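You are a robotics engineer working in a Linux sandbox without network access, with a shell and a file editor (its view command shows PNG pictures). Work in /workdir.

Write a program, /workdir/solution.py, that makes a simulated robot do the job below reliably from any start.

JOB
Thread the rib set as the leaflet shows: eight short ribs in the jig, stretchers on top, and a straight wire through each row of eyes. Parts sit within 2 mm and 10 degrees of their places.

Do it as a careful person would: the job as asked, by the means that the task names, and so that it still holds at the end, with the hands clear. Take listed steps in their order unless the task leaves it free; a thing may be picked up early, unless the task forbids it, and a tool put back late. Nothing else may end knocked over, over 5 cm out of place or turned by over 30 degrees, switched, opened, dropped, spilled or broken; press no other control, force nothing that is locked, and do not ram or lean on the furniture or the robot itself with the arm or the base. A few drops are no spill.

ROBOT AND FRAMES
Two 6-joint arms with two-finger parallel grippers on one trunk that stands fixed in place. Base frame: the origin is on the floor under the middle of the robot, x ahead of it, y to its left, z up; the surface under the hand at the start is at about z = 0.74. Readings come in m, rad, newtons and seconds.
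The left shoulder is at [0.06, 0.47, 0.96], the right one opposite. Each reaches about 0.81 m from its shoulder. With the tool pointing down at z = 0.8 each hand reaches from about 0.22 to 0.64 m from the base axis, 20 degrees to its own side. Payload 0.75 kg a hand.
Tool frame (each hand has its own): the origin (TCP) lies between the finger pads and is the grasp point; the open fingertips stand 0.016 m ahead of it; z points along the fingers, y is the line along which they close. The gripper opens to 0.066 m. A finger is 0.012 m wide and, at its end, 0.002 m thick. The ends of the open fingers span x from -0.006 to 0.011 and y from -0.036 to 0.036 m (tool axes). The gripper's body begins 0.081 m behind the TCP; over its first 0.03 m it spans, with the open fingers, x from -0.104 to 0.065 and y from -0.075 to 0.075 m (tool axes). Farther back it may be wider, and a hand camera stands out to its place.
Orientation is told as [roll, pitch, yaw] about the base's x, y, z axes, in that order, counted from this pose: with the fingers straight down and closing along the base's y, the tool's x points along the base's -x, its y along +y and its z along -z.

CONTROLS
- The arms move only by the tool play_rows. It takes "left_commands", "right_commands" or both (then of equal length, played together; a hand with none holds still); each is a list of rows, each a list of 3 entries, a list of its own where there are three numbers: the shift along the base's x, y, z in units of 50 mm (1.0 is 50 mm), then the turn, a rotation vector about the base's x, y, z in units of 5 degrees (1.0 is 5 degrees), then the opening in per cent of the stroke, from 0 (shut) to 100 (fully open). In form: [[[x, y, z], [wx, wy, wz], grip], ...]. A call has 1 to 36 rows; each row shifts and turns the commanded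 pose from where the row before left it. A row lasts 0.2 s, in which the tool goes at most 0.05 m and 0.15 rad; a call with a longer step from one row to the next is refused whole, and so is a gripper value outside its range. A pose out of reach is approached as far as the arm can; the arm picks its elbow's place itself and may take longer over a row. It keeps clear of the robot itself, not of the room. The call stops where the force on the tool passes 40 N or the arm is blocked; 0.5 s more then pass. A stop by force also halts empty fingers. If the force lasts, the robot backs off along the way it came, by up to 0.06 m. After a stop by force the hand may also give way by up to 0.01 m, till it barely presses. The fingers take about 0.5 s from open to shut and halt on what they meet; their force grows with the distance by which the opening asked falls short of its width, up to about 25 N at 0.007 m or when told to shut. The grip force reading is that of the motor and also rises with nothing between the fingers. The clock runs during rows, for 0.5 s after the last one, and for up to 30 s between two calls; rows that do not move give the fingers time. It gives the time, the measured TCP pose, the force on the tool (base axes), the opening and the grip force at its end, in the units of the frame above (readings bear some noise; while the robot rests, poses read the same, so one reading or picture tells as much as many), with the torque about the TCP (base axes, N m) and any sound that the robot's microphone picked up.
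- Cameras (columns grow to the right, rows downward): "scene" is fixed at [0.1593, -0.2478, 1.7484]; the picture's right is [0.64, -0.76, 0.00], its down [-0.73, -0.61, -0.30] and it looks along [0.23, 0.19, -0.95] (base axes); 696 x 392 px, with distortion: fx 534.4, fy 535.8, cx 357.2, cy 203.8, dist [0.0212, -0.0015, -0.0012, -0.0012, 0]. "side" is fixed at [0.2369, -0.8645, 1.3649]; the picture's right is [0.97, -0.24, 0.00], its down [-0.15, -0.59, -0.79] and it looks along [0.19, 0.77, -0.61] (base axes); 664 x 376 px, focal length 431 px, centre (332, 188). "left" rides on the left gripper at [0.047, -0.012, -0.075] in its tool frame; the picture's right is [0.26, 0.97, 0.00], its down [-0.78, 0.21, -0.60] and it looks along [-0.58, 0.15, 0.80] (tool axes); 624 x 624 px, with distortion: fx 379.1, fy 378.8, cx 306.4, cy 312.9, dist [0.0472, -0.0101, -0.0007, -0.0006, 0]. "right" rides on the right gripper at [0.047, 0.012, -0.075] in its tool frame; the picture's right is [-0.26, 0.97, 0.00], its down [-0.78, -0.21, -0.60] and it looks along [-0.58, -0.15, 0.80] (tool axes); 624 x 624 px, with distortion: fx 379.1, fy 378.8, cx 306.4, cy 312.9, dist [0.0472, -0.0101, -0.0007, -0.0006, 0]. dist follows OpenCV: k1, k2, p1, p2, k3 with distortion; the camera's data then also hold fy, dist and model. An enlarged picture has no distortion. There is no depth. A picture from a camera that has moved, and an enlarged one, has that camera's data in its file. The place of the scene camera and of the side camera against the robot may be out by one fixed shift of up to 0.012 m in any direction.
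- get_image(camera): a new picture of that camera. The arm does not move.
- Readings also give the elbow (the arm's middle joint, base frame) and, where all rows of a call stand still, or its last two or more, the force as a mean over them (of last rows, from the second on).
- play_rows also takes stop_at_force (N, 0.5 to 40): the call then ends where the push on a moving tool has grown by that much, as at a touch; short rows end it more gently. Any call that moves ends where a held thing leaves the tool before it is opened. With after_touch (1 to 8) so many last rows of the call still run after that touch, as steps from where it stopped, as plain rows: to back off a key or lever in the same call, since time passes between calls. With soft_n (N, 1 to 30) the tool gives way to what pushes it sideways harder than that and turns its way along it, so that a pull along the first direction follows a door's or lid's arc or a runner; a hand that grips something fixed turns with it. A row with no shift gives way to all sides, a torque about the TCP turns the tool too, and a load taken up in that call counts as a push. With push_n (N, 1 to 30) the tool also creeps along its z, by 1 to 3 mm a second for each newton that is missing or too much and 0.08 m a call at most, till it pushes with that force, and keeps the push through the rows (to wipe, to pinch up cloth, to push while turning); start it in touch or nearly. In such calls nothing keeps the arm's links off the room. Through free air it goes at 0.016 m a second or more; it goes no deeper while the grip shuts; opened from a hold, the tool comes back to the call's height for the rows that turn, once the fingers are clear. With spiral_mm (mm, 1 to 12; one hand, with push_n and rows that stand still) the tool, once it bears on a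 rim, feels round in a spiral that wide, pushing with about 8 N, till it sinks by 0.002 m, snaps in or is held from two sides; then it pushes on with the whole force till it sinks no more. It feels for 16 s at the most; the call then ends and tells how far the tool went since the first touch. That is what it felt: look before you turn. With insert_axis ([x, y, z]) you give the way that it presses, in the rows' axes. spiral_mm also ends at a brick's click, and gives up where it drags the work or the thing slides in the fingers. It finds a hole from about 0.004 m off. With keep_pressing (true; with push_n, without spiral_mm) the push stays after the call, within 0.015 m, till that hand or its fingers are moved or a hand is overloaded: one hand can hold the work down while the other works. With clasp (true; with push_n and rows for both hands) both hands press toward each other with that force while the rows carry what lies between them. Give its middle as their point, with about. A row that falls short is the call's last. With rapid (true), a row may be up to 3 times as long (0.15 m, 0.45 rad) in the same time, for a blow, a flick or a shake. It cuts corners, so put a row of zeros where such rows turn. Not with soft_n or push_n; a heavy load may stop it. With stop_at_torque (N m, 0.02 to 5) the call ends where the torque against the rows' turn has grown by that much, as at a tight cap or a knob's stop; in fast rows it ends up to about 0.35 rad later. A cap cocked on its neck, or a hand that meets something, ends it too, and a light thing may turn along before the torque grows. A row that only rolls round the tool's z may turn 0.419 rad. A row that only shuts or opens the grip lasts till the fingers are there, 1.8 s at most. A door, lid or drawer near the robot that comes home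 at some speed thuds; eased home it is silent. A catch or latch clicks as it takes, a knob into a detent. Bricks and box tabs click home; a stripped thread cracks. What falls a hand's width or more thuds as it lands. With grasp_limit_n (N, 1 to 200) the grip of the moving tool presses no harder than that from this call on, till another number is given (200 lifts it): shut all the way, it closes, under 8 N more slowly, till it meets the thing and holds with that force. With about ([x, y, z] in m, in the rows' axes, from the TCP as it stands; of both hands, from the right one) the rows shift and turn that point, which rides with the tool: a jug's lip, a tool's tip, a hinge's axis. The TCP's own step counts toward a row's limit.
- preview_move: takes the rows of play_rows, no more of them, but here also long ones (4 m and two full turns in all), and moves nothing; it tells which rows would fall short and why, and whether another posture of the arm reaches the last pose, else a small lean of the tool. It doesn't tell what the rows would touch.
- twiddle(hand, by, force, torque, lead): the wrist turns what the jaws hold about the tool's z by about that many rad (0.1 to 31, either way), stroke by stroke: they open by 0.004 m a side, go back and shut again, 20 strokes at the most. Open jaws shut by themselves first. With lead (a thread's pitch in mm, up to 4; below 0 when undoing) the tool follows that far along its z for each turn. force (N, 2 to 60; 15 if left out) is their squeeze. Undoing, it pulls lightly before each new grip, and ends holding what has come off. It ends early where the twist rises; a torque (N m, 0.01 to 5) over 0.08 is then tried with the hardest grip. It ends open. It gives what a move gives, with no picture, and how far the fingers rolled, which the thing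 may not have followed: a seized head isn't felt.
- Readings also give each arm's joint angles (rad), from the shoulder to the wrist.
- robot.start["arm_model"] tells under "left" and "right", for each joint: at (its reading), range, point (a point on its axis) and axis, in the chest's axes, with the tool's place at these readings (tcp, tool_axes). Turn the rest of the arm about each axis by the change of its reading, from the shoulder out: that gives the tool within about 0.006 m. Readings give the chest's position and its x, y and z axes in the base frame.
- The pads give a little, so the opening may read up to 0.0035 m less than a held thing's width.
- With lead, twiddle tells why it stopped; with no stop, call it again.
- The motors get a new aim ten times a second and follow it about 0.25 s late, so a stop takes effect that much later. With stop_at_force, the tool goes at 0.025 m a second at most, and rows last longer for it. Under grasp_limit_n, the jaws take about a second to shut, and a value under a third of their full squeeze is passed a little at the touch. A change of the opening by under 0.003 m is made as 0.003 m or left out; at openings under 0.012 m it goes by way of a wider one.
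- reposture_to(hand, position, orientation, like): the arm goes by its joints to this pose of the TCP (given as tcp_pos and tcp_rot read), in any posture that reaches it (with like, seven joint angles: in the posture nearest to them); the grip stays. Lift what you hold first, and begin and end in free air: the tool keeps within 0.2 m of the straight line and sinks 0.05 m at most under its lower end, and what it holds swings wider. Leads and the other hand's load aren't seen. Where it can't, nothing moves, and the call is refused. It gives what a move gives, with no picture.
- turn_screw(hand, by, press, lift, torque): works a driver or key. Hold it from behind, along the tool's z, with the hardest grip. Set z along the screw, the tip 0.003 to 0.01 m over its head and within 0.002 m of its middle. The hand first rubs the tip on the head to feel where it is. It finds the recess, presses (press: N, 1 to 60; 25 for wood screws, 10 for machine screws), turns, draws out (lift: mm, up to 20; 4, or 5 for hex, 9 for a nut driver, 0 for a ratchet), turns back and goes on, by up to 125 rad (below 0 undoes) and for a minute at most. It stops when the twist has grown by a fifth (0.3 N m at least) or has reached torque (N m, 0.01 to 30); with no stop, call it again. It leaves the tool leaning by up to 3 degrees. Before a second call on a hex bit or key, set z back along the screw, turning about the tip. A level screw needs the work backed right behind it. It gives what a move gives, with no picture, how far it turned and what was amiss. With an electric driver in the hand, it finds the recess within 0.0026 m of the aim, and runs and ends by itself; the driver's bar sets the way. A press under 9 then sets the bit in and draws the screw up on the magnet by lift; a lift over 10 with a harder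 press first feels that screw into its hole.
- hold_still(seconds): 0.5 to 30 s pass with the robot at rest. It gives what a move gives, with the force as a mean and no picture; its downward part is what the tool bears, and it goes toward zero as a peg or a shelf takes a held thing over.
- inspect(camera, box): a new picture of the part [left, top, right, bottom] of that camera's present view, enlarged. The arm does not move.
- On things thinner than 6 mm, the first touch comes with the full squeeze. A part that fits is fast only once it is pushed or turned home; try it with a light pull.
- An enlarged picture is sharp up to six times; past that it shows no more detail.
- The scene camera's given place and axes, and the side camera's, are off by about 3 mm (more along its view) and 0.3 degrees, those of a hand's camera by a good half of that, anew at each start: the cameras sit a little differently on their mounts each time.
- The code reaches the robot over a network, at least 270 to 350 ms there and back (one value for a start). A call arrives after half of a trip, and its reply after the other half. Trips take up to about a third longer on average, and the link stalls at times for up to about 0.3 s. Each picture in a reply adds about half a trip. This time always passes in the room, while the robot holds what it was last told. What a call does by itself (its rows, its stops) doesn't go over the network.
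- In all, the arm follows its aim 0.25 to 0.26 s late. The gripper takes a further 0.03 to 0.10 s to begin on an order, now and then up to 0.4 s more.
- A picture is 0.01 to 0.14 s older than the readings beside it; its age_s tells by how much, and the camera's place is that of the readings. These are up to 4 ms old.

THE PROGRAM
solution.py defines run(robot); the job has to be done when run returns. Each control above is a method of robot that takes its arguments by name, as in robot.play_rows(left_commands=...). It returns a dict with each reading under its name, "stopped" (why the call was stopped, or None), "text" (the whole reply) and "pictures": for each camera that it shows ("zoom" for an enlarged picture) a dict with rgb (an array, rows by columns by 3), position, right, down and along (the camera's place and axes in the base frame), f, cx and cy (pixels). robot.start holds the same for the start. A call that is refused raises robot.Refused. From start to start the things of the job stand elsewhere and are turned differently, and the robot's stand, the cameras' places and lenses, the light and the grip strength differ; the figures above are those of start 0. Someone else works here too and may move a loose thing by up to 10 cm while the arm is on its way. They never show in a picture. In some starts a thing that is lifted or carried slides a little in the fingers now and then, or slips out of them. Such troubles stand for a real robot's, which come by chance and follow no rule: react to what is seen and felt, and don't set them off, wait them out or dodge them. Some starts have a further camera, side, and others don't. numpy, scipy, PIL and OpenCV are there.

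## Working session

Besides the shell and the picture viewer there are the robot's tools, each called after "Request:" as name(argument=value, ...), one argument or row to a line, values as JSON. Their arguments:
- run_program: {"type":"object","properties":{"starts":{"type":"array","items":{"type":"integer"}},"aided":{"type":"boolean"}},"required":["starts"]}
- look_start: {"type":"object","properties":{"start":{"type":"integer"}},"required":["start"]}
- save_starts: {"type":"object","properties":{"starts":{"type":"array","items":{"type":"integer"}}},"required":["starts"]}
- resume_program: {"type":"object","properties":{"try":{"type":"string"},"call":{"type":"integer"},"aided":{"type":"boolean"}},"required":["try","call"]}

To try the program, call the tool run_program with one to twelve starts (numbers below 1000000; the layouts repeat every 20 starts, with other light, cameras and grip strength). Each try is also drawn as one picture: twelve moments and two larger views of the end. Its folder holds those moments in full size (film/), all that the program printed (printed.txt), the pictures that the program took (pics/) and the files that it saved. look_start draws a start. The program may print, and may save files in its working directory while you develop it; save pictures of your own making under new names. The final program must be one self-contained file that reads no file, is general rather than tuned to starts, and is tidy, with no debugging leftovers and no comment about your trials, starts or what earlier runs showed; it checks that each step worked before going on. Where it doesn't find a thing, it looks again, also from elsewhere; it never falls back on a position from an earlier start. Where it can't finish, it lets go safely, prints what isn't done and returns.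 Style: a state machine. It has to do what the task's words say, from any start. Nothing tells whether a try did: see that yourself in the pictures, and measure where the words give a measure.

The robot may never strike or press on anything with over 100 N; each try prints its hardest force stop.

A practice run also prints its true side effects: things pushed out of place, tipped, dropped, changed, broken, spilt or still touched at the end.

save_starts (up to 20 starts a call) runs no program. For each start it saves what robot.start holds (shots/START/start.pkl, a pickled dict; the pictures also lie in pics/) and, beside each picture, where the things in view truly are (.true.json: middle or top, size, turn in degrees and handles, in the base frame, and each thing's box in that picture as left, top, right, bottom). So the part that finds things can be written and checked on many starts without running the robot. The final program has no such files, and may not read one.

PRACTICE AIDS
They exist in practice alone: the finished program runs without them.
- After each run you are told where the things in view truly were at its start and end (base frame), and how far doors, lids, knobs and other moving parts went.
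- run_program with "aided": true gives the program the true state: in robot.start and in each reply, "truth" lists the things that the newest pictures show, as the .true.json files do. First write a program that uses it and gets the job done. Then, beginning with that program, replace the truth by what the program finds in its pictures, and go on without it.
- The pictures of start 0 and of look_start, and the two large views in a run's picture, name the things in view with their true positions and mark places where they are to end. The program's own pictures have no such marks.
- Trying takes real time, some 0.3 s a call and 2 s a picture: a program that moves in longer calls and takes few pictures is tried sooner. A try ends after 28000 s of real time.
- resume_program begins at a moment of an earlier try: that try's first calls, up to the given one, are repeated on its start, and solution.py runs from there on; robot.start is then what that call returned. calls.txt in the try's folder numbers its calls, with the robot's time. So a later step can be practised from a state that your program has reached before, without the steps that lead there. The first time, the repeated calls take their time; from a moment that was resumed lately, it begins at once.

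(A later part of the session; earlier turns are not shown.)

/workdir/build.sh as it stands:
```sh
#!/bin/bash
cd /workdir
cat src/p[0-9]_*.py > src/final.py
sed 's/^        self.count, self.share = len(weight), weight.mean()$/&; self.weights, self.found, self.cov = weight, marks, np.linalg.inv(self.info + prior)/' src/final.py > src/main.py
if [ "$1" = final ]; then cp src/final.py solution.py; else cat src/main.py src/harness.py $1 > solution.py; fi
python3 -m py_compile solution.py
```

```bash
cd /workdir && cat src/p5_bench.py; cat src/harness.py
```

```text
# -------------------------------------------------------------------------------------------------------- the bench

class Bench:
    """The two arms and the things on the table, with the ways to move, look and grasp that the job needs."""

    def __init__(self, robot):
        self.robot, self.atlas = robot, Atlas()
        self.setbacks, self.chance = 0, np.random.default_rng(0)
        self.left, self.right = self.arms = Arm(robot, "left"), Arm(robot, "right")
        self.left.mate, self.right.mate = self.right, self.left
        self.jig = Thing("jig", jig_shape(), "metal", (160, 105), COMB_MASK)
        self.rack = Thing("rib holder", rack_shape(), "wood", (150, 102.5))
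        self.wire_rack = Thing("wire holder", wire_rack_shape(), "wood", (115, 37.5))

    def free_arms(self):
        return [arm for arm in self.arms if not arm.load]

    def whim(self, *shape):
        """Noise that grows with the setbacks in a row, so that a step is not tried in the same way again."""
        return min(self.setbacks, 3) * self.chance.uniform(-1, 1, shape)

    def park(self, *arms):
        for arm in arms:
            spot = shift(290, 470 * arm.side, 960) @ DOWN
            if arm.miss(spot)[0] > 30:
                arm.travel(spot)

    def visit(self, arm, thing, relative, opening=None):
        """Sends the other arm aside and this one to a pose that is given in a thing's frame."""
        self.make_sure(arm, thing, relative)
        self.park(arm.mate)
        arm.travel(self.atlas.goal(thing, arm, relative), opening)

    def ease(self, arm, thing, *poses):
        """How comfortably an arm holds these poses in a thing's frame; below zero it can't."""
        clearance = min(apply(relative, GRIPPER_BODY)[:, 2].min() for relative in poses) - 25
        return min(arm.room(*[thing.rest @ relative for relative in poses]), clearance / 100, 0.4)

    def ease_of_taking(self, arm, part, grip):
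        above = self.ease(arm, part.thing, part.place @ grip @ shift(z=-55))
        return min(self.ease(arm, part.thing, part.place @ grip), above + 0.1)

    # ----------------------------------------------------------------------------------------------------- looking

    def vantage(self, arms, thing, spots, targets):
        """An arm and an easy pose with its camera at one of the spots, the earlier the better, to see the targets."""
        options, spots = [], self.whim(len(spots), 3) * (10, 10, 4) + spots
        ranks = np.arange(len(spots)) + 4 * self.whim(len(spots))
        for arm, (rank, spot), attitude in itertools.product(arms, zip(ranks, spots), ATTITUDES):
            relative = shift(*spot) @ attitude @ shift(*-arm.mount[:3, 3])
            ease = self.ease(arm, thing, relative)
            if ease > 0.03 and (not arm.load or arm.headroom(thing.rest @ relative) > 0):
                way = np.abs(arm.solve(thing.rest @ relative) - arm.joints).max()
                options.append((min(ease, 0.25) - 0.01 * rank - 0.03 * way, arm, relative))
        if not options:
            raise Trouble(f"no hand can look at that part of the {thing.name}")
        return max(options, key=lambda option: option[0] + 2 * option[1].sees(option[2], targets).mean())[1:]

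    def look_from(self, arm, thing, relative):
        arm.travel(self.atlas.goal(thing, arm, relative), None if arm.load else STROKE)
        return arm.view()

    def guesses(self, thing):
        """Yields once for the thing's last known place, then for each place that a search of the table suggests."""
        if thing.rest is not None:
            yield
        self.park(*self.arms)
        fixed = [name for name in self.robot.start["pictures"] if name not in ("left", "right")]
        views = [View(self.robot.get_image(camera=name)["pictures"][name]) for name in fixed]
        arms = sorted(self.free_arms(), key=lambda arm: arm.side, reverse=thing is self.rack)
        for (x, y, z), arm in itertools.product(((330, 150, 1030), (430, 330, 1030)), arms):
            self.park(arm.mate)
            arm.travel(shift(x, y * arm.side, z) @ DOWN, STROKE)
            views.append(arm.view())
            if thing.place_by(ColourMap(views)):
                yield

    def slant(self, thing, arms, sides, along=0):
        """A slanting view of all that lies in a thing, from one of these sides, and the thing's pose to the camera."""
        length, width = thing.half_size
        targets = list(itertools.product(np.linspace(-0.8, 0.8, 5) * length, np.linspace(-0.8, 0.8, 5) * width, [20]))
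        spots = [(along + x, side * (width + 75), 225) for x in (0, -60) for side in sides]
        arm, relative = self.vantage(arms, thing, spots, targets)
        self.park(arm.mate)
        view = self.look_from(arm, thing, relative)
        return view, self.locate(thing, view)

    def overview(self, thing, arms):
        """A slanting view of a thing, wherever that stands now."""
        for _, along in zip(self.guesses(thing), (0, 40, -40, 70, -70)):
            with contextlib.suppress(Trouble):
                return self.slant(thing, arms, (1, -1), along)
        raise Trouble(f"the {thing.name} is not to be found")

    def overviews(self, thing, arms):
        """Slanting views from both sides, if they can be had: together they tell a raised part from a shifted one."""
        sights = [self.overview(thing, arms)]
        with contextlib.suppress(Trouble):
            sights.append(self.slant(thing, self.free_arms(), [-np.sign(inverse(sights[0][1])[1, 3])]))
        return sights

    def make_sure(self, arm, thing, relative):
        """Lets an arm look at a thing from afar, if it knows too little to go to this pose."""
        if self.atlas.doubt(thing, arm, arm.solve(thing.rest @ relative)) > Atlas.SURE:
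            self.overview(thing, [arm])

    def locate(self, thing, view):
        frame = self.atlas.sight(thing, view)
        if frame is None:
            raise Trouble(f"the {thing.name} is not where it was")
        return frame

    def expected(self, thing, view):
        return inverse(view.place) @ self.atlas.expect(thing, view.arm, view.joints)[0]

    def ribs_in(self, thing, seats, arms):
        """The rib at each of these seats, or None."""
        sights = self.overviews(thing, arms)
        return [Rib.find(thing, seat, sights) for seat in seats]

    # ---------------------------------------------------------------------------------------------------- grasping

    def aim_at(self, part, sights, doubt=Part.KNOWN):
        if not part.fit(sights, doubt):
            raise Trouble(f"the {part.name} is not where it was")

    def take(self, arm, part, grip):
        self.visit(arm, part.thing, part.place @ grip @ shift(z=-55), STROKE)
        view = arm.view()
        self.aim_at(part, [(view, self.locate(part.thing, view))])
        self.close_on(arm, part, grip)
        part.thing.disturb(1)

    def close_on(self, arm, part, grip):
        arm.grip(15)
        goal = self.atlas.goal(part.thing, arm, part.place @ grip)
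        arm.move(goal @ shift(z=-14), goal, pace=14)
        arm.settle(goal, 2, 0.012)
        view = arm.view()
        self.atlas.sight(part.thing, view)
        part.fit([(view, self.expected(part.thing, view))])
        arm.settle(self.atlas.goal(part.thing, arm, part.place @ grip), 1.5, 0.012)
        arm.squeeze = part.squeeze
        arm.grip(0)
        if arm.width < part.least_width:
            raise Trouble(f"the fingers missed the {part.name}")
        arm.load = part
        part.pinch(inverse(self.atlas.hand(part.thing, arm)) @ part.place)

    def inspect_load(self, arm):
        """Checks how the held part has sunk or turned between the pads, and gives that view with the part masked."""
        part, view, camera, hold = arm.load, arm.view(), inverse(arm.mount), shift(arm.load.hold())
        combs = [(COMB_MASK, inverse(self.atlas.hand(self.jig, arm)))]
        fit = Fit(part.shape, [(view, camera)], part.in_tool, carry(hold, part.play), combs, part.marks)
        if fit.count > 10 and fit.share < 0.4:
            raise Trouble(f"the {part.name} does not show between the fingers")
        change = to_twist(inverse(part.in_tool @ hold) @ fit.pose @ hold) * (0, 0, 1, 0, 1, 1)
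        change[4] -= np.clip(change[4], -0.025, 0.025)      # what the view can't tell from its own error
        part.in_tool = part.in_tool @ hold @ from_twist(change) @ inverse(hold)
        view.hidden.append((part.mask, camera @ fit.pose))
        return view

    def holding(self, arm, place):
        """The reading at which the arm holds its load at this place in the jig's frame."""
        return self.atlas.goal(self.jig, arm, place @ inverse(arm.load.in_tool))

    def put_back(self, arm):
        """Lays the load down gently where it was taken from."""
        part = arm.load
        above, down = (shift(z=z) @ part.place @ inverse(part.in_tool) for z in (30, 0))
        self.park(arm.mate)
        if self.atlas.sight(part.thing, self.look_from(arm, part.thing, above)) is None:
            with contextlib.suppress(Trouble):
                self.overview(part.thing, [arm])
            self.atlas.sight(part.thing, self.look_from(arm, part.thing, above))
        self.lower(arm, part.thing, down)
        arm.let_go()

    def lower(self, arm, thing, relative):
        """Lines the hand up over a pose in a thing's frame, and brings it down slowly."""
        above = self.atlas.goal(thing, arm, shift(z=13) @ relative)
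        arm.move(above, pace=8)
        arm.settle(above)
        arm.move(self.atlas.goal(thing, arm, shift(z=-0.3) @ relative), pace=3, free=False)
        thing.disturb(0.3)


# ===================================================================== DEVELOPMENT HARNESS (not in the final program)
import pickle as _pk, time as _tm, sys as _sys, traceback as _tb
np.set_printoptions(precision=2, suppress=True, linewidth=200)
def heading(t): return np.degrees(np.arctan2(t[1,0],t[0,0]))
class _H:
    calls=[]; n=0; t=0; t0=0; f=None; overlays=True
def _log(*a):
    if _H.f is None: _H.f=open('log.txt','w')
    print('%4d %6.1f'%(_H.n,_H.t),*a,file=_H.f,flush=True)
def _tw(x): return '['+' '.join('%.2f'%v for v in x[:3])+' |'+' '.join('%.1f'%(v*1e3) for v in x[3:])+']'
class _Spy:
    def __init__(s,robot): s._r=robot; s.start=robot.start; s.Refused=robot.Refused
    def __getattr__(s,name):
        fn=getattr(s._r,name)
        def call(**k):
            _H.n+=1
            r=fn(**k); _H.t=r.get('time',_H.t)
            _H.calls.append((name,k,{a:(b if a!='pictures' else {c:{x:y for x,y in p.items() if x!='rgb'} for c,p in b.items()}) for a,b in r.items()}))
            _truth(r)
            if name=='play_rows':
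                h='left' if 'left_commands' in k else 'right'; rows=k[h+'_commands']
                snd=[l for l in r['text'].split('\n') if any(w in l.lower() for w in('sound','heard','thud','click'))]
                _log('  rows',h[0],len(rows),'w %.1f'%(r[h+'_gripper_width']*1e3),'ff',r[h+'_finger_force'],'F',r[h+'_contact_force'],r['stopped'] or '',*snd)
            return r
        return call
def _wrap(cls,name,after):
    orig=getattr(cls,name)
    def f(self,*a,**k):
        r=orig(self,*a,**k); after(self,r,*a,**k); return r
    f.__name__=name; setattr(cls,name,f)
def _tag(self,r,*a,**k): self.n=_H.n; self.fits=[]
_wrap(View,'__init__',_tag)
def _overlay(view):
    im=np.clip(255*(view.rgb/255.)**.7,0,255).astype(np.uint8)
    for j,f in enumerate(view.fits):
        n=0
        for part,frame in f.found:
            w=f.weights[n:n+len(part)];n+=len(part)
            if part.view is view:
                for (u,v),ww in zip(view.project(apply(frame@f.pose,part.points)),w): cv2.circle(im,(int(u*16),int(v*16)),14,((0,255,0) if f.shape and len(f.shape.solids)>8 else (0,200,255)) if ww>.3 else (255,0,0),-1,cv2.LINE_AA,4)
    cv2.imwrite('o%04d_%s.jpg'%(view.n,view.arm.name[0] if view.arm else 's'),im[:,:,::-1],[cv2.IMWRITE_JPEG_QUALITY,88])
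def _fit(self,r,shape,sights,guess,cov,others=(),kind=None,seed=0):
    names={id(v):k for k,v in globals().items() if isinstance(v,Shape)}
    x=to_twist(inverse(guess)@self.pose)
    _log('  fit',names.get(id(shape),len(shape.solids) if shape else 'wire'),'n',self.count,'share %.2f weak %.2f'%(self.share,self.weakest),_tw(x),'sd',_tw(np.sqrt(np.diag(self.cov))) if self.count else '')
    if self.count and _H.overlays:
        for v,_ in sights: v.fits.append(self); _overlay(v)
_wrap(Fit,'__init__',_fit)
_wrap(Arm,'move',lambda s,r,*g,**k:_log('  move',s.name[0],'at',np.round(s.tool[:3,3]),'miss',_tw(to_twist(inverse(g[-1])@s.tool)),'q',s.joints))
_wrap(Arm,'travel',lambda s,r,g,*a,**k:_log('  travel',s.name[0],'at',np.round(s.tool[:3,3]),'miss',_tw(to_twist(inverse(g)@s.tool)),'q',s.joints))
def _we(*a):
    r=_wire_end(*a); _log('  wire_end',a[2],r); return r
_wire_end=wire_end; wire_end=_we
_wrap(Atlas,'sight',lambda s,r,t,v,*a,**k:_log('  sight',t.name,'ok' if r is not None else 'FAILED'))
def _ft(*a):
    r=joint_gap(*a); _log('  gap',r)
    return r
Rib.offset=staticmethod(_ft)
_wrap(Rib,'bands',lambda p,r,s:_log('  bands',r.ravel()))
def _pts(p): return [(-115,0,0),(135,0,0)] if p.name=='rib' else [(-110,0,0),(110,0,0)]
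def _load(s,r,arm):
    p=arm.load; h=s.atlas.hand(s.jig,arm)@p.in_tool
    _log('  load in jig', apply(h,_pts(p)).ravel(),'roll %.1f'%np.degrees(h[2,1]))
_wrap(Bench,'inspect_load',_load)
_wrap(Part,'fit',lambda p,r,*a,**k:_log('  part',p.name,apply(p.place,_pts(p)).ravel(),'roll %.1f'%np.degrees(p.place[2,1])))
_wrap(Rib,'seated',lambda p,r,k,**kw:_log('  DOWN' if kw else '  SEATED',k,r,(apply(inverse(jig_seat(k))@p.place,[(-100,0,0),(120,0,0)])-[(-100,0,0),(120,0,0)]).ravel()))
_wrap(Bench,'make_sure',lambda s,r,a,t,rel:_log('  doubt',a.name[0],t.name,'%.1f'%s.atlas.doubt(t,a,a.solve(t.rest@rel))))
_wrap(Thing,'place_by',lambda t,r,c:_log('  PLACE',t.name,r,None if t.rest is None else (t.rest[:2,3],heading(t.rest))))
_wrap(Job,'watch_wire',lambda s,r,arm:_log('  WATCH',arm.name[0],r,apply(inverse(wire_seat(s.row))@s.part.place,[(-110,0,0),(110,0,0)]).ravel()))
_wrap(Part,'fit_along',lambda w,r,*a:_log('  ALONG',r,apply(w.place,(0,0,0))))
_T={}
def _truth(r):
    for k,x in enumerate(r.get('truth') or []):
        c=np.array(x.get('centre',x.get('top',[0,0,0])))*1e3; L=_T.setdefault(x['name'],[])
        if not any(np.abs(c-o).max()<1.5 for o in L):
            L.append(c); _log('    TRUTH',x['name'],c,x.get('yaw'),np.round(np.array(x.get('size',[0]))*1e3))
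def _state(name):
    orig=getattr(Job,name)
    def f(self):
        _log('STATE',name,'slot',self.slot,[(a.name[0],round(float(g[0,3])),round(float(np.degrees(np.arcsin(g[0,2]))))) for a,g in (self.route or [])],'real %.0f'%(_tm.time()-_H.t0)); return orig(self)
    f.__name__=name; setattr(Job,name,f)
import inspect as _in
for _n,_f in list(vars(Job).items()):
    if _in.isfunction(_f) and list(_in.signature(_f).parameters)==['self'] and _n not in('run','overhang','carry_on'): _state(_n)
_print=print
def print(*a,**k):
    _print(*a,**k)
    if 'file' not in k: _log('PRINT',*a)
def _main(robot): Job(robot).run()
def run(robot):
    _H.t0=_tm.time(); _H.calls=[]; _H.n=0; _H.f=None; _T.clear(); _truth(robot.start)
    try: _main(_Spy(robot))
    except Exception:
        _log(_tb.format_exc()); _print(_tb.format_exc()[-900:])
    _pk.dump(({k:v for k,v in robot.start.items() if k!='pictures'},_H.calls),open('calls.pkl','wb'))
    _print('calls',_H.n,'time',_H.t,'real %.0f'%(_tm.time()-_H.t0))
```

```bash
cd /workdir && ./build.sh final && wc solution.py && grep -n "open(\|truth\|_log\|pickle" solution.py | head; awk 'length>120' solution.py | wc -l; python3 -m pyflakes solution.py 2>&1 | head; ls tmp/exp*.py; head -c 2500 tmp/exp1.py 2>/dev/null; echo ------; head -c 2500 tmp/exp2.py; cp solution.py tmp/final_v1.py
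```

```text
 1599 10052 82598 solution.py
4:parts; from these fits the program learns how far each arm's readings lie from the truth, and from its own moves how
0
python3.13: No module named pyflakes
tmp/exp1.py
tmp/exp2.py
tmp/exp3.py
tmp/exp4.py

class Exp(Job):
    MOST_SETBACKS=20
    VAR={'A':[(6,4,0),(8,3,2),(11,7,-2),(13,3,0)],'B':[(6,2,-2),(10,8,2),(13,3,0)],'C':[(9,5,0),(14,2,0)]}
    def __init__(s,r):
        super().__init__(r); s.cyc=[0,0]; s.err=0; s.rng=np.random.default_rng(int(abs(r.start['left_tcp_pos'][0])*1e4)); s.order=list(s.rng.permutation(list('ABC')))
        mv=s.right.move
        def move(*g,**k):
            mv(*g,**k)
            if s.inserted and s.right.load:
                W=[w for w in _H.calls[-1][2].get('truth') or [] if w['name']=='straight wire']
                if W:
                    w=min(W,key=lambda w:np.linalg.norm(np.array(w['centre'])*1e3-s.right.tool[:3,3]))
                    _log('  TIP %.1f top %.1f'%tuple(np.array(w['foot_top_z'])*1e3-740-(COMBS[s.row][1]-GROOVE_DEPTH)),w['yaw'])
        s.right.move=move
    def feeding(s,depth,rise=3.0,dip=0.0,aside=0.0):
        return super().feeding(depth,rise,dip,aside+(s.err if 0<depth<31 else 0))
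    def feed_wire(s):
        c=s.cyc[s.row]; s.cyc[s.row]+=1; v=s.order[c] if c<3 else 'A'
        s.err=float(s.rng.choice([-1.5,1.5])) if c<3 else 0; Wire.ENTRY=s.VAR[v]
        _log('EXP',v,s.err,'row',s.row,'roll',s.roll)
        r=super().feed_wire()
        return r if c>=3 else s.withdraw_wire
def _main(robot): Exp(robot).run()
------

class Exp(Job):
    def __init__(s,r):
        super().__init__(r); s.cyc=[0,0]; s.err=0; s.rng=np.random.default_rng(int(abs(r.start['left_tcp_pos'][0])*1e4)); s.mode=s.rng.integers(4); s.forced=False
        mv=s.right.move
        def move(*g,**k):
            mv(*g,**k)
            if s.inserted and s.right.load:
                W=[w for w in _H.calls[-1][2].get('truth') or [] if w['name']=='straight wire']
                if W:
                    w=min(W,key=lambda w:np.linalg.norm(np.array(w['centre'])*1e3-s.right.tool[:3,3]))
                    _log('  TIP %.1f top %.1f'%tuple(np.array(w['foot_top_z'])*1e3-740-(COMBS[s.row][1]-GROOVE_DEPTH)),w['yaw'])
        s.right.move=move
    def feeding(s,depth,rise=3.0,dip=0.0,aside=0.0):
        return super().feeding(depth,rise,dip,aside+(s.err if 0<depth<31 else 0))
    def feed_wire(s):
        c=s.cyc[s.row]; s.cyc[s.row]+=1
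        s.err=[1.5,-1.5][c] if c<2 else 0
        _log('EXP','D',s.err,'row',s.row,'roll',s.roll)
        r=super().feed_wire()
        return r if c>=2 else s.withdraw_wire
    def check_wire(s):
        r=super().check_wire()
        if not s.forced and s.row==s.mode%2:
            if s.mode<2 or s.threaded[s.row]:
                s.forced=True; _log('FORCED DRAW',s.mode); s.threaded[s.row]=False; s.inserted=s.keep; s.part.mishaps=3; return s.survey
        return r
    def release_wire(s):
        s.keep=s.inserted; return super().release_wire()
def _main(robot): Exp(robot).run()
```

Request:
run_program(
  starts=[100,101,102,103,104,105,106,107,108,109,110,111],
)

```text
start 100: the program ran to its end; ended at 1002 s after 379 calls; force stops 0; side effects: none; picture: runs/017_start100/film.png
truly, at the start (base frame, m): threading jig middle [0.41, -0.115, 0.756], turned -90.0 degrees; short black rib middle [0.407, 0.229, 0.764], turned -90.0 degrees; short black rib middle [0.407, 0.205, 0.764], turned -90.0 degrees; short black rib middle [0.413, 0.181, 0.764], turned 90.0 degrees; short black rib middle [0.407, 0.157, 0.764], turned -90.0 degrees; short black rib middle [0.407, 0.133, 0.764], turned -90.0 degrees; short black rib middle [0.413, 0.109, 0.764], turned 90.0 degrees; short black rib middle [0.407, 0.085, 0.764], turned -90.0 degrees; short black rib middle [0.407, 0.061, 0.764], turned -90.0 degrees; straight wire middle [0.401, -0.405, 0.759], turned -110.0 degrees; straight wire middle [0.367, -0.392, 0.759], turned -110.0 degrees; long rib holder middle [0.41, 0.145, 0.754], turned -90.0 degrees; red cloth middle [0.743, 0.295, 0.761], its own corners [[0.693, 0.401, 0.755], [0.747, 0.332, 0.741], [0.676, 0.146, 0.741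], [0.781, 0.347, 0.741]], 27% lying open; wire holder middle [0.384, -0.399, 0.75], turned -110.0 degrees
truly, at the end (base frame, m): threading jig middle [0.41, -0.115, 0.756], turned -90.0 degrees; short black rib middle [0.407, -0.148, 0.765], turned -90.0 degrees; short black rib middle [0.407, -0.17, 0.765], turned -90.0 degrees; short black rib middle [0.407, -0.082, 0.765], turned -90.0 degrees; short black rib middle [0.407, -0.104, 0.765], turned -90.0 degrees; short black rib middle [0.407, -0.06, 0.765], turned -90.0 degrees; short black rib middle [0.407, -0.192, 0.765], turned -90.0 degrees; short black rib middle [0.407, -0.038, 0.765], turned -90.0 degrees; short black rib middle [0.407, -0.126, 0.765], turned -90.0 degrees; straight wire middle [0.295, -0.115, 0.767], turned 90.0 degrees; straight wire middle [0.545, -0.115, 0.762], turned 90.0 degrees; wire holder middle [0.384, -0.398, 0.75], turned -110.0 degrees; long rib holder middle [0.41, 0.146, 0.754], turned -90.0 degrees

start 101: the program ran to its end; ended at 841 s after 334 calls; force stops 0; side effects: none; picture: runs/017_start101/film.png
truly, at the start (base frame, m): threading jig middle [0.41, -0.015, 0.756], turned -90.0 degrees; short black rib middle [0.407, 0.329, 0.764], turned -90.0 degrees; short black rib middle [0.407, 0.305, 0.764], turned -90.0 degrees; short black rib middle [0.413, 0.281, 0.764], turned 90.0 degrees; short black rib middle [0.407, 0.257, 0.764], turned -90.0 degrees; short black rib middle [0.407, 0.233, 0.764], turned -90.0 degrees; short black rib middle [0.413, 0.209, 0.764], turned 90.0 degrees; short black rib middle [0.407, 0.185, 0.764], turned -90.0 degrees; short black rib middle [0.407, 0.161, 0.764], turned -90.0 degrees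; straight wire middle [0.433, -0.326, 0.759], turned -74.0 degrees; straight wire middle [0.398, -0.335, 0.759], turned -74.0 degrees; long rib holder middle [0.41, 0.245, 0.754], turned -90.0 degrees; wire holder middle [0.415, -0.33, 0.75], turned -74.0 degrees
truly, at the end (base frame, m): threading jig middle [0.41, -0.015, 0.756], turned -90.0 degrees; short black rib middle [0.407, -0.004, 0.765], turned -90.0 degrees; short black rib middle [0.407, 0.018, 0.765], turned -90.0 degrees; short black rib middle [0.407, -0.092, 0.765], turned -90.0 degrees; short black rib middle [0.407, 0.04, 0.765], turned -90.0 degrees; short black rib middle [0.407, -0.026, 0.765], turned -90.0 degrees; short black rib middle [0.407, 0.062, 0.765], turned -90.0 degrees; short black rib middle [0.407, -0.07, 0.765], turned -90.0 degrees; short black rib middle [0.407, -0.048, 0.765], turned -90.0 degrees; straight wire middle [0.545, -0.016, 0.762], turned -90.0 degrees; straight wire middle [0.295, -0.016, 0.767], turned -90.0 degrees; wire holder middle [0.413, -0.331, 0.75], turned -74.0 degrees; long rib holder middle [0.41, 0.246, 0.754], turned -90.0 degrees; red rosette middle [0.435, -0.825, 0.76], turned -90.0 degrees

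start 102: the program ran to its end; ended at 888 s after 338 calls; force stops 0; side effects: none; picture: runs/017_start102/film.png
truly, at the start (base frame, m): threading jig middle [0.51, 0.035, 0.756], turned -90.0 degrees; short black rib middle [0.507, 0.379, 0.764], turned -90.0 degrees; short black rib middle [0.507, 0.355, 0.764], turned -90.0 degrees; short black rib middle [0.513, 0.331, 0.764], turned 90.0 degrees; short black rib middle [0.507, 0.307, 0.764], turned -90.0 degrees; short black rib middle [0.507, 0.283, 0.764], turned -90.0 degrees; short black rib middle [0.513, 0.259, 0.764], turned 90.0 degrees; short black rib middle [0.507, 0.235, 0.764], turned -90.0 degrees; short black rib middle [0.507, 0.211, 0.764], turned -90.0 degrees; straight wire middle [0.566, -0.255, 0.759], turned -72.0 degrees; straight wire middle [0.532, -0.267, 0.759], turned -72.0 degrees; long rib holder middle [0.51, 0.295, 0.754], turned -90.0 degrees; wire holder middle [0.549, -0.261, 0.75], turned -72.0 degrees
truly, at the end (base frame, m): threading jig middle [0.51, 0.035, 0.756], turned -90.0 degrees; short black rib middle [0.507, 0.09, 0.765], turned -90.0 degrees; short black rib middle [0.507, 0.068, 0.765], turned -90.0 degrees; short black rib middle [0.507, 0.112, 0.765], turned -90.0 degrees; short black rib middle [0.506, 0.046, 0.765], turned -90.0 degrees; short black rib middle [0.506, -0.042, 0.765], turned -90.0 degrees; short black rib middle [0.506, -0.02, 0.765], turned -90.0 degrees; short black rib middle [0.507, 0.024, 0.765], turned -90.0 degrees; short black rib middle [0.506, 0.002, 0.765], turned -90.0 degrees; straight wire middle [0.645, 0.035, 0.762], turned -90.0 degrees; straight wire middle [0.395, 0.036, 0.767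], turned -90.0 degrees; long rib holder middle [0.51, 0.296, 0.754], turned -90.0 degrees; wire holder middle [0.547, -0.262, 0.75], turned -72.0 degrees

start 103: the program ran to its end; ended at 926 s after 342 calls; force stops 0; side effects: none; picture: runs/017_start103/film.png
truly, at the start (base frame, m): threading jig middle [0.41, 0.035, 0.756], turned -90.0 degrees; short black rib middle [0.406, 0.379, 0.764], turned -90.0 degrees; short black rib middle [0.406, 0.355, 0.764], turned -90.0 degrees; short black rib middle [0.413, 0.331, 0.764], turned 90.0 degrees; short black rib middle [0.406, 0.307, 0.764], turned -90.0 degrees; short black rib middle [0.406, 0.283, 0.764], turned -90.0 degrees; short black rib middle [0.413, 0.259, 0.764], turned 90.0 degrees; short black rib middle [0.407, 0.235, 0.764], turned -90.0 degrees; short black rib middle [0.407, 0.211, 0.764], turned -90.0 degrees; straight wire middle [0.423, -0.251, 0.759], turned -113.0 degrees; straight wire middle [0.39, -0.237, 0.759], turned -113.0 degrees; long rib holder middle [0.41, 0.295, 0.754], turned -90.0 degrees; wire holder middle [0.407, -0.244, 0.75], turned -113.0 degrees; rib set leaflet middle [0.714, 0.034, 0.873], turned -82.0 degrees
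truly, at the end (base frame, m): threading jig middle [0.41, 0.035, 0.756], turned -90.0 degrees; short black rib middle [0.407, 0.047, 0.765], turned -90.0 degrees; short black rib middle [0.406, 0.09, 0.765], turned -90.0 degrees; short black rib middle [0.407, 0.024, 0.765], turned -90.0 degrees; short black rib middle [0.407, 0.112, 0.765], turned -90.0 degrees; short black rib middle [0.407, 0.002, 0.765], turned -90.0 degrees; short black rib middle [0.406, 0.068, 0.765], turned -90.0 degrees; short black rib middle [0.407, -0.02, 0.765], turned -90.0 degrees; short black rib middle [0.407, -0.042, 0.765], turned -90.0 degrees; straight wire middle [0.295, 0.036, 0.767], turned 90.0 degrees; straight wire middle [0.545, 0.035, 0.762], turned 90.0 degrees; long rib holder middle [0.41, 0.295, 0.754], turned -90.0 degrees; wire holder middle [0.407, -0.244, 0.75], turned -113.0 degrees; short shaft middle [0.565, -0.775, 0.836], turned -90.0 degrees; peg board middle [0.5, -0.805, 0.759], turned -90.0 degrees

start 104: the program ran to its end; ended at 956 s after 356 calls; force stops 0; side effects: none; picture: runs/017_start104/film.png
truly, at the start (base frame, m): threading jig middle [0.41, -0.065, 0.756], turned -90.0 degrees; short black rib middle [0.407, 0.279, 0.764], turned -90.0 degrees; short black rib middle [0.407, 0.255, 0.764], turned -90.0 degrees; short black rib middle [0.413, 0.231, 0.764], turned 90.0 degrees; short black rib middle [0.407, 0.207, 0.764], turned -90.0 degrees; short black rib middle [0.407, 0.183, 0.764], turned -90.0 degrees; short black rib middle [0.413, 0.159, 0.764], turned 90.0 degrees; short black rib middle [0.407, 0.135, 0.764], turned -90.0 degrees; short black rib middle [0.407, 0.111, 0.764], turned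 -90.0 degrees; straight wire middle [0.425, -0.336, 0.759], turned -96.0 degrees; straight wire middle [0.389, -0.332, 0.759], turned -96.0 degrees; long rib holder middle [0.41, 0.195, 0.754], turned -90.0 degrees; wire holder middle [0.407, -0.334, 0.75], turned -96.0 degrees
truly, at the end (base frame, m): threading jig middle [0.41, -0.065, 0.756], turned -90.0 degrees; short black rib middle [0.407, -0.098, 0.765], turned -90.0 degrees; short black rib middle [0.407, -0.142, 0.765], turned -90.0 degrees; short black rib middle [0.407, -0.12, 0.765], turned -90.0 degrees; short black rib middle [0.407, 0.012, 0.765], turned -90.0 degrees; short black rib middle [0.406, -0.032, 0.765], turned -90.0 degrees; short black rib middle [0.406, -0.01, 0.765], turned -90.0 degrees; short black rib middle [0.407, -0.054, 0.765], turned -90.0 degrees; short black rib middle [0.406, -0.076, 0.765], turned -90.0 degrees; straight wire middle [0.295, -0.065, 0.767], turned 90.0 degrees; straight wire middle [0.545, -0.066, 0.762], turned 90.0 degrees; wire holder middle [0.404, -0.334, 0.75], turned -95.0 degrees; long rib holder middle [0.41, 0.197, 0.754], turned -90.0 degrees

start 105: the program ran to its end; ended at 850 s after 334 calls; force stops 0; side effects: none; picture: runs/017_start105/film.png
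truly, at the start (base frame, m): threading jig middle [0.46, 0.035, 0.756], turned -90.0 degrees; short black rib middle [0.455, 0.377, 0.764], turned -88.0 degrees; short black rib middle [0.456, 0.353, 0.764], turned -88.0 degrees; short black rib middle [0.463, 0.33, 0.764], turned 92.0 degrees; short black rib middle [0.457, 0.305, 0.764], turned -88.0 degrees; short black rib middle [0.458, 0.281, 0.764], turned -88.0 degrees; short black rib middle [0.465, 0.258, 0.764], turned 92.0 degrees; short black rib middle [0.459, 0.233, 0.764], turned -88.0 degrees; short black rib middle [0.46, 0.209, 0.764], turned -88.0 degrees; straight wire middle [0.466, -0.232, 0.759], turned -76.0 degrees; straight wire middle [0.431, -0.241, 0.759], turned -76.0 degrees; long rib holder middle [0.461, 0.293, 0.754], turned -88.0 degrees; wire holder middle [0.448, -0.236, 0.75], turned -76.0 degrees
truly, at the end (base frame, m): threading jig middle [0.46, 0.035, 0.756], turned -90.0 degrees; short black rib middle [0.456, 0.068, 0.765], turned -90.0 degrees; short black rib middle [0.457, 0.046, 0.765], turned -90.0 degrees; short black rib middle [0.456, 0.113, 0.765], turned -90.0 degrees; short black rib middle [0.457, 0.025, 0.765], turned -90.0 degrees; short black rib middle [0.457, 0.09, 0.765], turned -90.0 degrees; short black rib middle [0.456, -0.042, 0.765], turned -90.0 degrees; short black rib middle [0.457, 0.002, 0.765], turned -90.0 degrees; short black rib middle [0.457, -0.02, 0.765], turned -90.0 degrees; straight wire middle [0.595, 0.035, 0.762], turned -90.0 degrees; straight wire middle [0.345, 0.036, 0.767], turned -90.0 degrees; long rib holder middle [0.461, 0.291, 0.754], turned -88.0 degrees; wire holder middle [0.446, -0.237, 0.75], turned -77.0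 degrees; red rosette middle [0.485, -0.775, 0.76], turned -90.0 degrees

start 106: the program ran to its end; ended at 980 s after 380 calls; force stops 0; side effects: none; picture: runs/017_start106/film.png
truly, at the start (base frame, m): threading jig middle [0.46, -0.115, 0.756], turned -90.0 degrees; short black rib middle [0.457, 0.229, 0.764], turned -90.0 degrees; short black rib middle [0.457, 0.205, 0.764], turned -90.0 degrees; short black rib middle [0.463, 0.181, 0.764], turned 90.0 degrees; short black rib middle [0.457, 0.157, 0.764], turned -90.0 degrees; short black rib middle [0.457, 0.133, 0.764], turned -90.0 degrees; short black rib middle [0.463, 0.109, 0.764], turned 90.0 degrees; short black rib middle [0.457, 0.085, 0.764], turned -90.0 degrees; short black rib middle [0.457, 0.061, 0.764], turned -90.0 degrees; straight wire middle [0.457, -0.378, 0.759], turned -92.0 degrees; straight wire middle [0.421, -0.376, 0.759], turned -92.0 degrees; long rib holder middle [0.46, 0.145, 0.754], turned -90.0 degrees; wire holder middle [0.439, -0.377, 0.75], turned -92.0 degrees
truly, at the end (base frame, m): threading jig middle [0.46, -0.115, 0.756], turned -90.0 degrees; short black rib middle [0.457, -0.082, 0.765], turned -90.0 degrees; short black rib middle [0.456, -0.104, 0.765], turned -90.0 degrees; short black rib middle [0.457, -0.17, 0.765], turned -90.0 degrees; short black rib middle [0.457, -0.126, 0.765], turned -90.0 degrees; short black rib middle [0.457, -0.06, 0.765], turned -90.0 degrees; short black rib middle [0.457, -0.192, 0.765], turned -90.0 degrees; short black rib middle [0.457, -0.038, 0.765], turned -90.0 degrees; short black rib middle [0.457, -0.148, 0.765], turned -90.0 degrees; straight wire middle [0.595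, -0.115, 0.762], turned -90.0 degrees; straight wire middle [0.345, -0.114, 0.767], turned -90.0 degrees; wire holder middle [0.441, -0.377, 0.75], turned -92.0 degrees; long rib holder middle [0.46, 0.146, 0.754], turned -90.0 degrees

start 107: the program ran to its end; ended at 845 s after 323 calls; force stops 0; side effects: none; picture: runs/017_start107/film.png
truly, at the start (base frame, m): threading jig middle [0.46, 0.035, 0.756], turned -90.0 degrees; short black rib middle [0.457, 0.379, 0.764], turned -90.0 degrees; short black rib middle [0.457, 0.355, 0.764], turned -90.0 degrees; short black rib middle [0.463, 0.331, 0.764], turned 90.0 degrees; short black rib middle [0.457, 0.307, 0.764], turned -90.0 degrees; short black rib middle [0.457, 0.283, 0.764], turned -90.0 degrees; short black rib middle [0.463, 0.259, 0.764], turned 90.0 degrees; short black rib middle [0.457, 0.235, 0.764], turned -90.0 degrees; short black rib middle [0.457, 0.211, 0.764], turned -90.0 degrees; straight wire middle [0.483, -0.257, 0.759], turned -87.0 degrees; straight wire middle [0.447, -0.259, 0.759], turned -87.0 degrees; long rib holder middle [0.46, 0.295, 0.754], turned -90.0 degrees; wire holder middle [0.465, -0.258, 0.75], turned -87.0 degrees; rib set leaflet middle [0.754, 0.001, 0.873], turned -88.0 degrees
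truly, at the end (base frame, m): threading jig middle [0.46, 0.035, 0.756], turned -90.0 degrees; short black rib middle [0.457, 0.068, 0.765], turned -90.0 degrees; short black rib middle [0.457, 0.046, 0.765], turned -90.0 degrees; short black rib middle [0.457, 0.112, 0.765], turned -90.0 degrees; short black rib middle [0.457, 0.024, 0.765], turned -90.0 degrees; short black rib middle [0.457, 0.09, 0.765], turned -90.0 degrees; short black rib middle [0.457, -0.042, 0.765], turned -90.0 degrees; short black rib middle [0.457, 0.002, 0.765], turned -90.0 degrees; short black rib middle [0.457, -0.02, 0.765], turned -90.0 degrees; straight wire middle [0.595, 0.034, 0.762], turned -90.0 degrees; straight wire middle [0.345, 0.034, 0.767], turned -90.0 degrees; long rib holder middle [0.46, 0.297, 0.754], turned -91.0 degrees; wire holder middle [0.464, -0.258, 0.75], turned -87.0 degrees; red rosette middle [0.485, -0.775, 0.76], turned -90.0 degrees

start 108: the program ran to its end; ended at 825 s after 308 calls; force stops 0; side effects: none; picture: runs/017_start108/film.png
truly, at the start (base frame, m): threading jig middle [0.479, 0.038, 0.756], turned -102.0 degrees; short black rib middle [0.457, 0.379, 0.764], turned -90.0 degrees; short black rib middle [0.457, 0.355, 0.764], turned -90.0 degrees; short black rib middle [0.463, 0.331, 0.764], turned 90.0 degrees; short black rib middle [0.457, 0.307, 0.764], turned -90.0 degrees; short black rib middle [0.457, 0.283, 0.764], turned -90.0 degrees; short black rib middle [0.463, 0.259, 0.764], turned 90.0 degrees; short black rib middle [0.457, 0.235, 0.764], turned -90.0 degrees; short black rib middle [0.457, 0.211, 0.764], turned -90.0 degrees; straight wire middle [0.519, -0.264, 0.759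], turned -68.0 degrees; straight wire middle [0.486, -0.277, 0.759], turned -68.0 degrees; long rib holder middle [0.46, 0.295, 0.754], turned -90.0 degrees; wire holder middle [0.503, -0.27, 0.75], turned -68.0 degrees
truly, at the end (base frame, m): threading jig middle [0.479, 0.038, 0.756], turned -102.0 degrees; short black rib middle [0.491, 0.114, 0.765], turned -102.0 degrees; short black rib middle [0.473, 0.028, 0.765], turned -101.0 degrees; short black rib middle [0.478, 0.049, 0.765], turned -102.0 degrees; short black rib middle [0.486, 0.092, 0.765], turned -101.0 degrees; short black rib middle [0.469, 0.007, 0.765], turned -102.0 degrees; short black rib middle [0.482, 0.071, 0.765], turned -101.0 degrees; short black rib middle [0.465, -0.015, 0.765], turned -102.0 degrees; short black rib middle [0.46, -0.037, 0.765], turned -102.0 degrees; straight wire middle [0.611, 0.011, 0.762], turned -102.0 degrees; straight wire middle [0.366, 0.061, 0.767], turned -102.0 degrees; long rib holder middle [0.46, 0.296, 0.754], turned -91.0 degrees; wire holder middle [0.499, -0.271, 0.75], turned -68.0 degrees; red rosette middle [0.485, -0.775, 0.76], turned -90.0 degrees

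start 109: the program ran to its end; ended at 868 s after 320 calls; force stops 0; side effects: none; picture: runs/017_start109/film.png
truly, at the start (base frame, m): threading jig middle [0.41, -0.015, 0.756], turned -90.0 degrees; short black rib middle [0.407, 0.329, 0.764], turned -90.0 degrees; short black rib middle [0.407, 0.305, 0.764], turned -90.0 degrees; short black rib middle [0.413, 0.281, 0.764], turned 90.0 degrees; short black rib middle [0.407, 0.257, 0.764], turned -90.0 degrees; short black rib middle [0.407, 0.233, 0.764], turned -90.0 degrees; short black rib middle [0.413, 0.209, 0.764], turned 90.0 degrees; short black rib middle [0.407, 0.185, 0.764], turned -90.0 degrees; short black rib middle [0.407, 0.161, 0.764], turned -90.0 degrees; straight wire middle [0.449, -0.325, 0.759], turned -91.0 degrees; straight wire middle [0.413, -0.324, 0.759], turned -91.0 degrees; long rib holder middle [0.41, 0.245, 0.754], turned -90.0 degrees
truly, at the end (base frame, m): threading jig middle [0.41, -0.015, 0.756], turned -90.0 degrees; short black rib middle [0.407, 0.018, 0.765], turned -90.0 degrees; short black rib middle [0.406, 0.062, 0.765], turned -90.0 degrees; short black rib middle [0.407, -0.092, 0.765], turned -90.0 degrees; short black rib middle [0.406, -0.004, 0.765], turned -90.0 degrees; short black rib middle [0.406, -0.026, 0.765], turned -90.0 degrees; short black rib middle [0.406, 0.04, 0.765], turned -90.0 degrees; short black rib middle [0.407, -0.07, 0.765], turned -90.0 degrees; short black rib middle [0.407, -0.048, 0.765], turned -90.0 degrees; straight wire middle [0.295, -0.015, 0.767], turned 90.0 degrees; straight wire middle [0.545, -0.015, 0.762], turned 90.0 degrees; wire holder middle [0.431, -0.325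, 0.75], turned -92.0 degrees; long rib holder middle [0.41, 0.246, 0.754], turned -90.0 degrees; red rosette middle [0.435, -0.825, 0.76], turned -90.0 degrees

start 110: the program ran to its end; ended at 901 s after 338 calls; force stops 0; side effects: none; picture: runs/017_start110/film.png
truly, at the start (base frame, m): threading jig middle [0.46, -0.015, 0.756], turned -90.0 degrees; short black rib middle [0.457, 0.329, 0.764], turned -90.0 degrees; short black rib middle [0.457, 0.305, 0.764], turned -90.0 degrees; short black rib middle [0.463, 0.281, 0.764], turned 90.0 degrees; short black rib middle [0.457, 0.257, 0.764], turned -90.0 degrees; short black rib middle [0.457, 0.233, 0.764], turned -90.0 degrees; short black rib middle [0.463, 0.209, 0.764], turned 90.0 degrees; short black rib middle [0.457, 0.185, 0.764], turned -90.0 degrees; short black rib middle [0.457, 0.161, 0.764], turned -90.0 degrees; straight wire middle [0.487, -0.334, 0.759], turned -111.0 degrees; straight wire middle [0.453, -0.321, 0.759], turned -111.0 degrees; long rib holder middle [0.46, 0.245, 0.754], turned -90.0 degrees
truly, at the end (base frame, m): threading jig middle [0.46, -0.015, 0.756], turned -90.0 degrees; short black rib middle [0.457, -0.07, 0.765], turned -90.0 degrees; short black rib middle [0.456, -0.004, 0.765], turned -90.0 degrees; short black rib middle [0.457, 0.04, 0.765], turned -90.0 degrees; short black rib middle [0.456, 0.062, 0.765], turned -90.0 degrees; short black rib middle [0.457, 0.018, 0.765], turned -90.0 degrees; short black rib middle [0.457, -0.092, 0.765], turned -90.0 degrees; short black rib middle [0.457, -0.026, 0.765], turned -90.0 degrees; short black rib middle [0.457, -0.048, 0.765], turned -90.0 degrees; straight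 wire middle [0.345, -0.015, 0.767], turned 90.0 degrees; straight wire middle [0.595, -0.015, 0.762], turned 90.0 degrees; wire holder middle [0.469, -0.328, 0.75], turned -111.0 degrees; long rib holder middle [0.461, 0.249, 0.754], turned -90.0 degrees

start 111: the program ran to its end; ended at 954 s after 355 calls; force stops 0; side effects: none; picture: runs/017_start111/film.png
truly, at the start (base frame, m): threading jig middle [0.46, -0.065, 0.756], turned -90.0 degrees; short black rib middle [0.457, 0.279, 0.764], turned -90.0 degrees; short black rib middle [0.457, 0.255, 0.764], turned -90.0 degrees; short black rib middle [0.463, 0.231, 0.764], turned 90.0 degrees; short black rib middle [0.457, 0.207, 0.764], turned -90.0 degrees; short black rib middle [0.457, 0.183, 0.764], turned -90.0 degrees; short black rib middle [0.463, 0.159, 0.764], turned 90.0 degrees; short black rib middle [0.457, 0.135, 0.764], turned -90.0 degrees; short black rib middle [0.457, 0.111, 0.764], turned -90.0 degrees; straight wire middle [0.481, -0.362, 0.759], turned -112.0 degrees; straight wire middle [0.448, -0.349, 0.759], turned -112.0 degrees; wire holder middle [0.465, -0.356, 0.75], turned -112.0 degrees; long rib holder middle [0.46, 0.195, 0.754], turned -90.0 degrees; rib set leaflet middle [0.792, -0.138, 0.873], turned -92.0 degrees
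truly, at the end (base frame, m): threading jig middle [0.46, -0.065, 0.756], turned -90.0 degrees; short black rib middle [0.457, 0.012, 0.765], turned -90.0 degrees; short black rib middle [0.457, -0.076, 0.765], turned -90.0 degrees; short black rib middle [0.457, -0.098, 0.765], turned -90.0 degrees; short black rib middle [0.457, -0.01, 0.765], turned -90.0 degrees; short black rib middle [0.457, -0.12, 0.765], turned -90.0 degrees; short black rib middle [0.457, -0.142, 0.765], turned -90.0 degrees; short black rib middle [0.457, -0.054, 0.765], turned -90.0 degrees; short black rib middle [0.457, -0.032, 0.765], turned -90.0 degrees; straight wire middle [0.345, -0.065, 0.767], turned 90.0 degrees; straight wire middle [0.595, -0.065, 0.762], turned 90.0 degrees; wire holder middle [0.462, -0.355, 0.75], turned -111.0 degrees; long rib holder middle [0.46, 0.195, 0.754], turned -90.0 degrees
```

View /workdir/runs/017_start108/film.png

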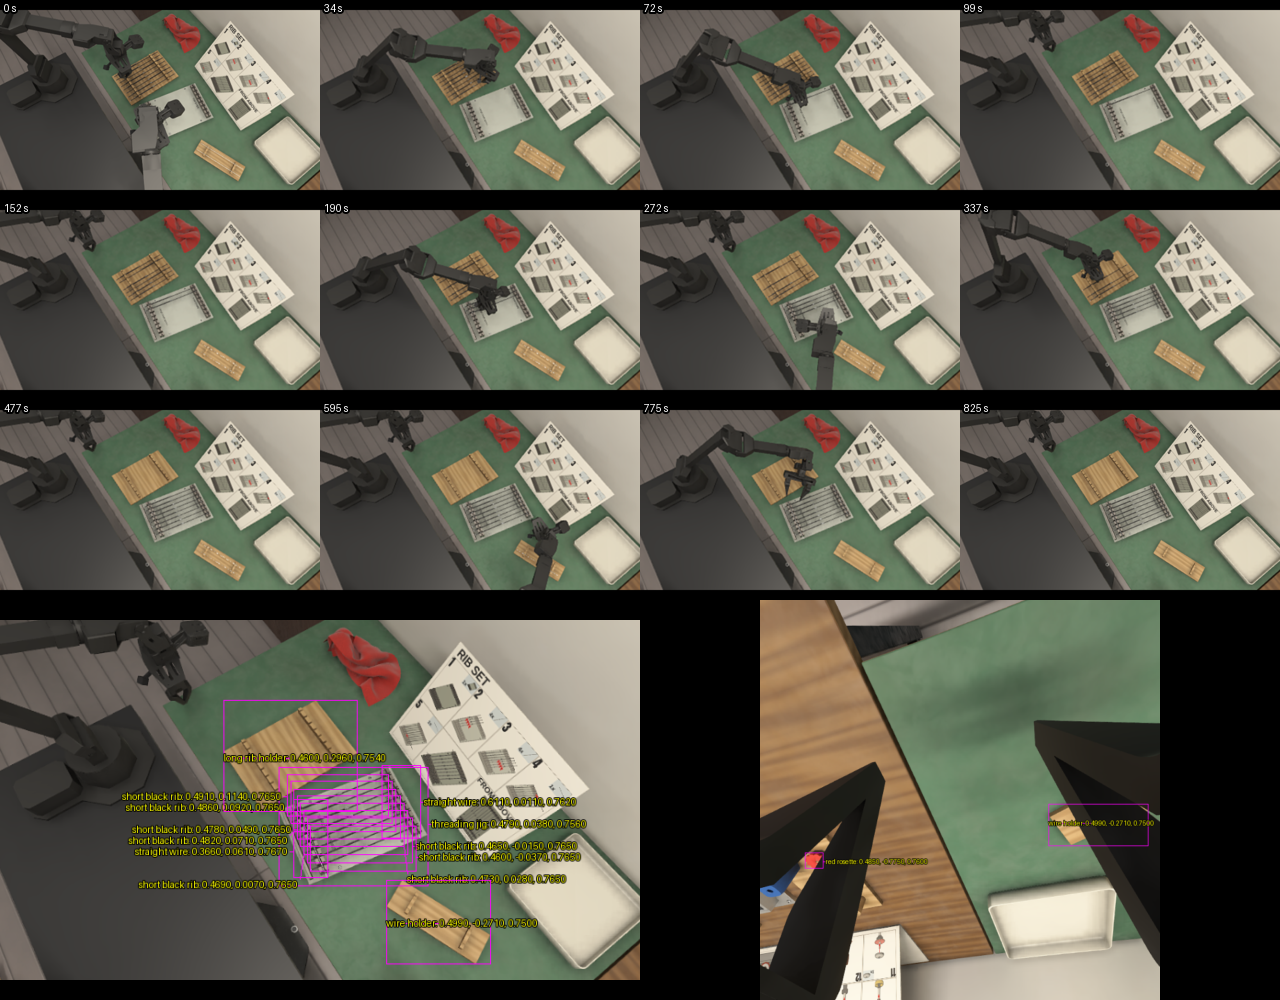

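```bash
cd /workdir && ls runs/017_start108 runs/017_start108/film; ls runs/017_start108/pics | tail -12; for d in runs/017_*; do echo $d $(wc -c < $d/printed.txt) $(grep -ci "thud\|slip\|left the tool" $d/calls.txt); done; head -5 runs/017_start108/calls.txt
```

```text
runs/017_start108:
calls.txt
film
film.png
pics
printed.txt
solution.py

runs/017_start108/film:
00_0s.png
01_34s.png
02_72s.png
03_99s.png
04_152s.png
05_190s.png
06_272s.png
07_337s.png
08_477s.png
09_595s.png
10_775s.png
11_825s.png
343_left.json
343_left.png
345_left.json
345_left.png
348_right.json
348_right.png
350_right.json
350_right.png
353_left.json
353_left.png
357_right.json
357_right.png
runs/017_start100 0 0
runs/017_start101 0 0
runs/017_start102 0 0
runs/017_start103 0 0
runs/017_start104 0 0
runs/017_start105 0 0
runs/017_start106 0 0
runs/017_start107 0 0
runs/017_start108 0 0
runs/017_start109 0 0
runs/017_start110 0 0
runs/017_start111 0 0
1 4.5 s play_rows
2 10.6 s play_rows
3 10.9 s get_image
4 17.3 s play_rows
5 23.9 s play_rows
```

```bash
cd /workdir && cat > tmp/ends.py <<'E'
import sys,glob,cv2,numpy as np
run=sys.argv[1]; ds=sorted(glob.glob(f'runs/{run}_start*'))
ims=[]
for d in ds:
    p=sorted(glob.glob(d+'/pics/*.png'),key=lambda s:int(s.split('/')[-1].split('_')[0]))[-1]
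    im=cv2.imread(p); im=np.clip(255*(im/255.)**.8,0,255).astype(np.uint8)
    cv2.putText(im,d.split('_')[-1],(8,26),0,.8,(0,255,255),2); ims.append(im)
while len(ims)%6: ims.append(np.zeros_like(ims[0]))
for k in range(0,len(ims),6):
    cv2.imwrite(f'tmp/ends{k//6}.png',np.vstack([np.hstack(ims[k:k+3]),np.hstack(ims[k+3:k+6])]))
E
python3 tmp/ends.py 017
```

```text
(no output)
```

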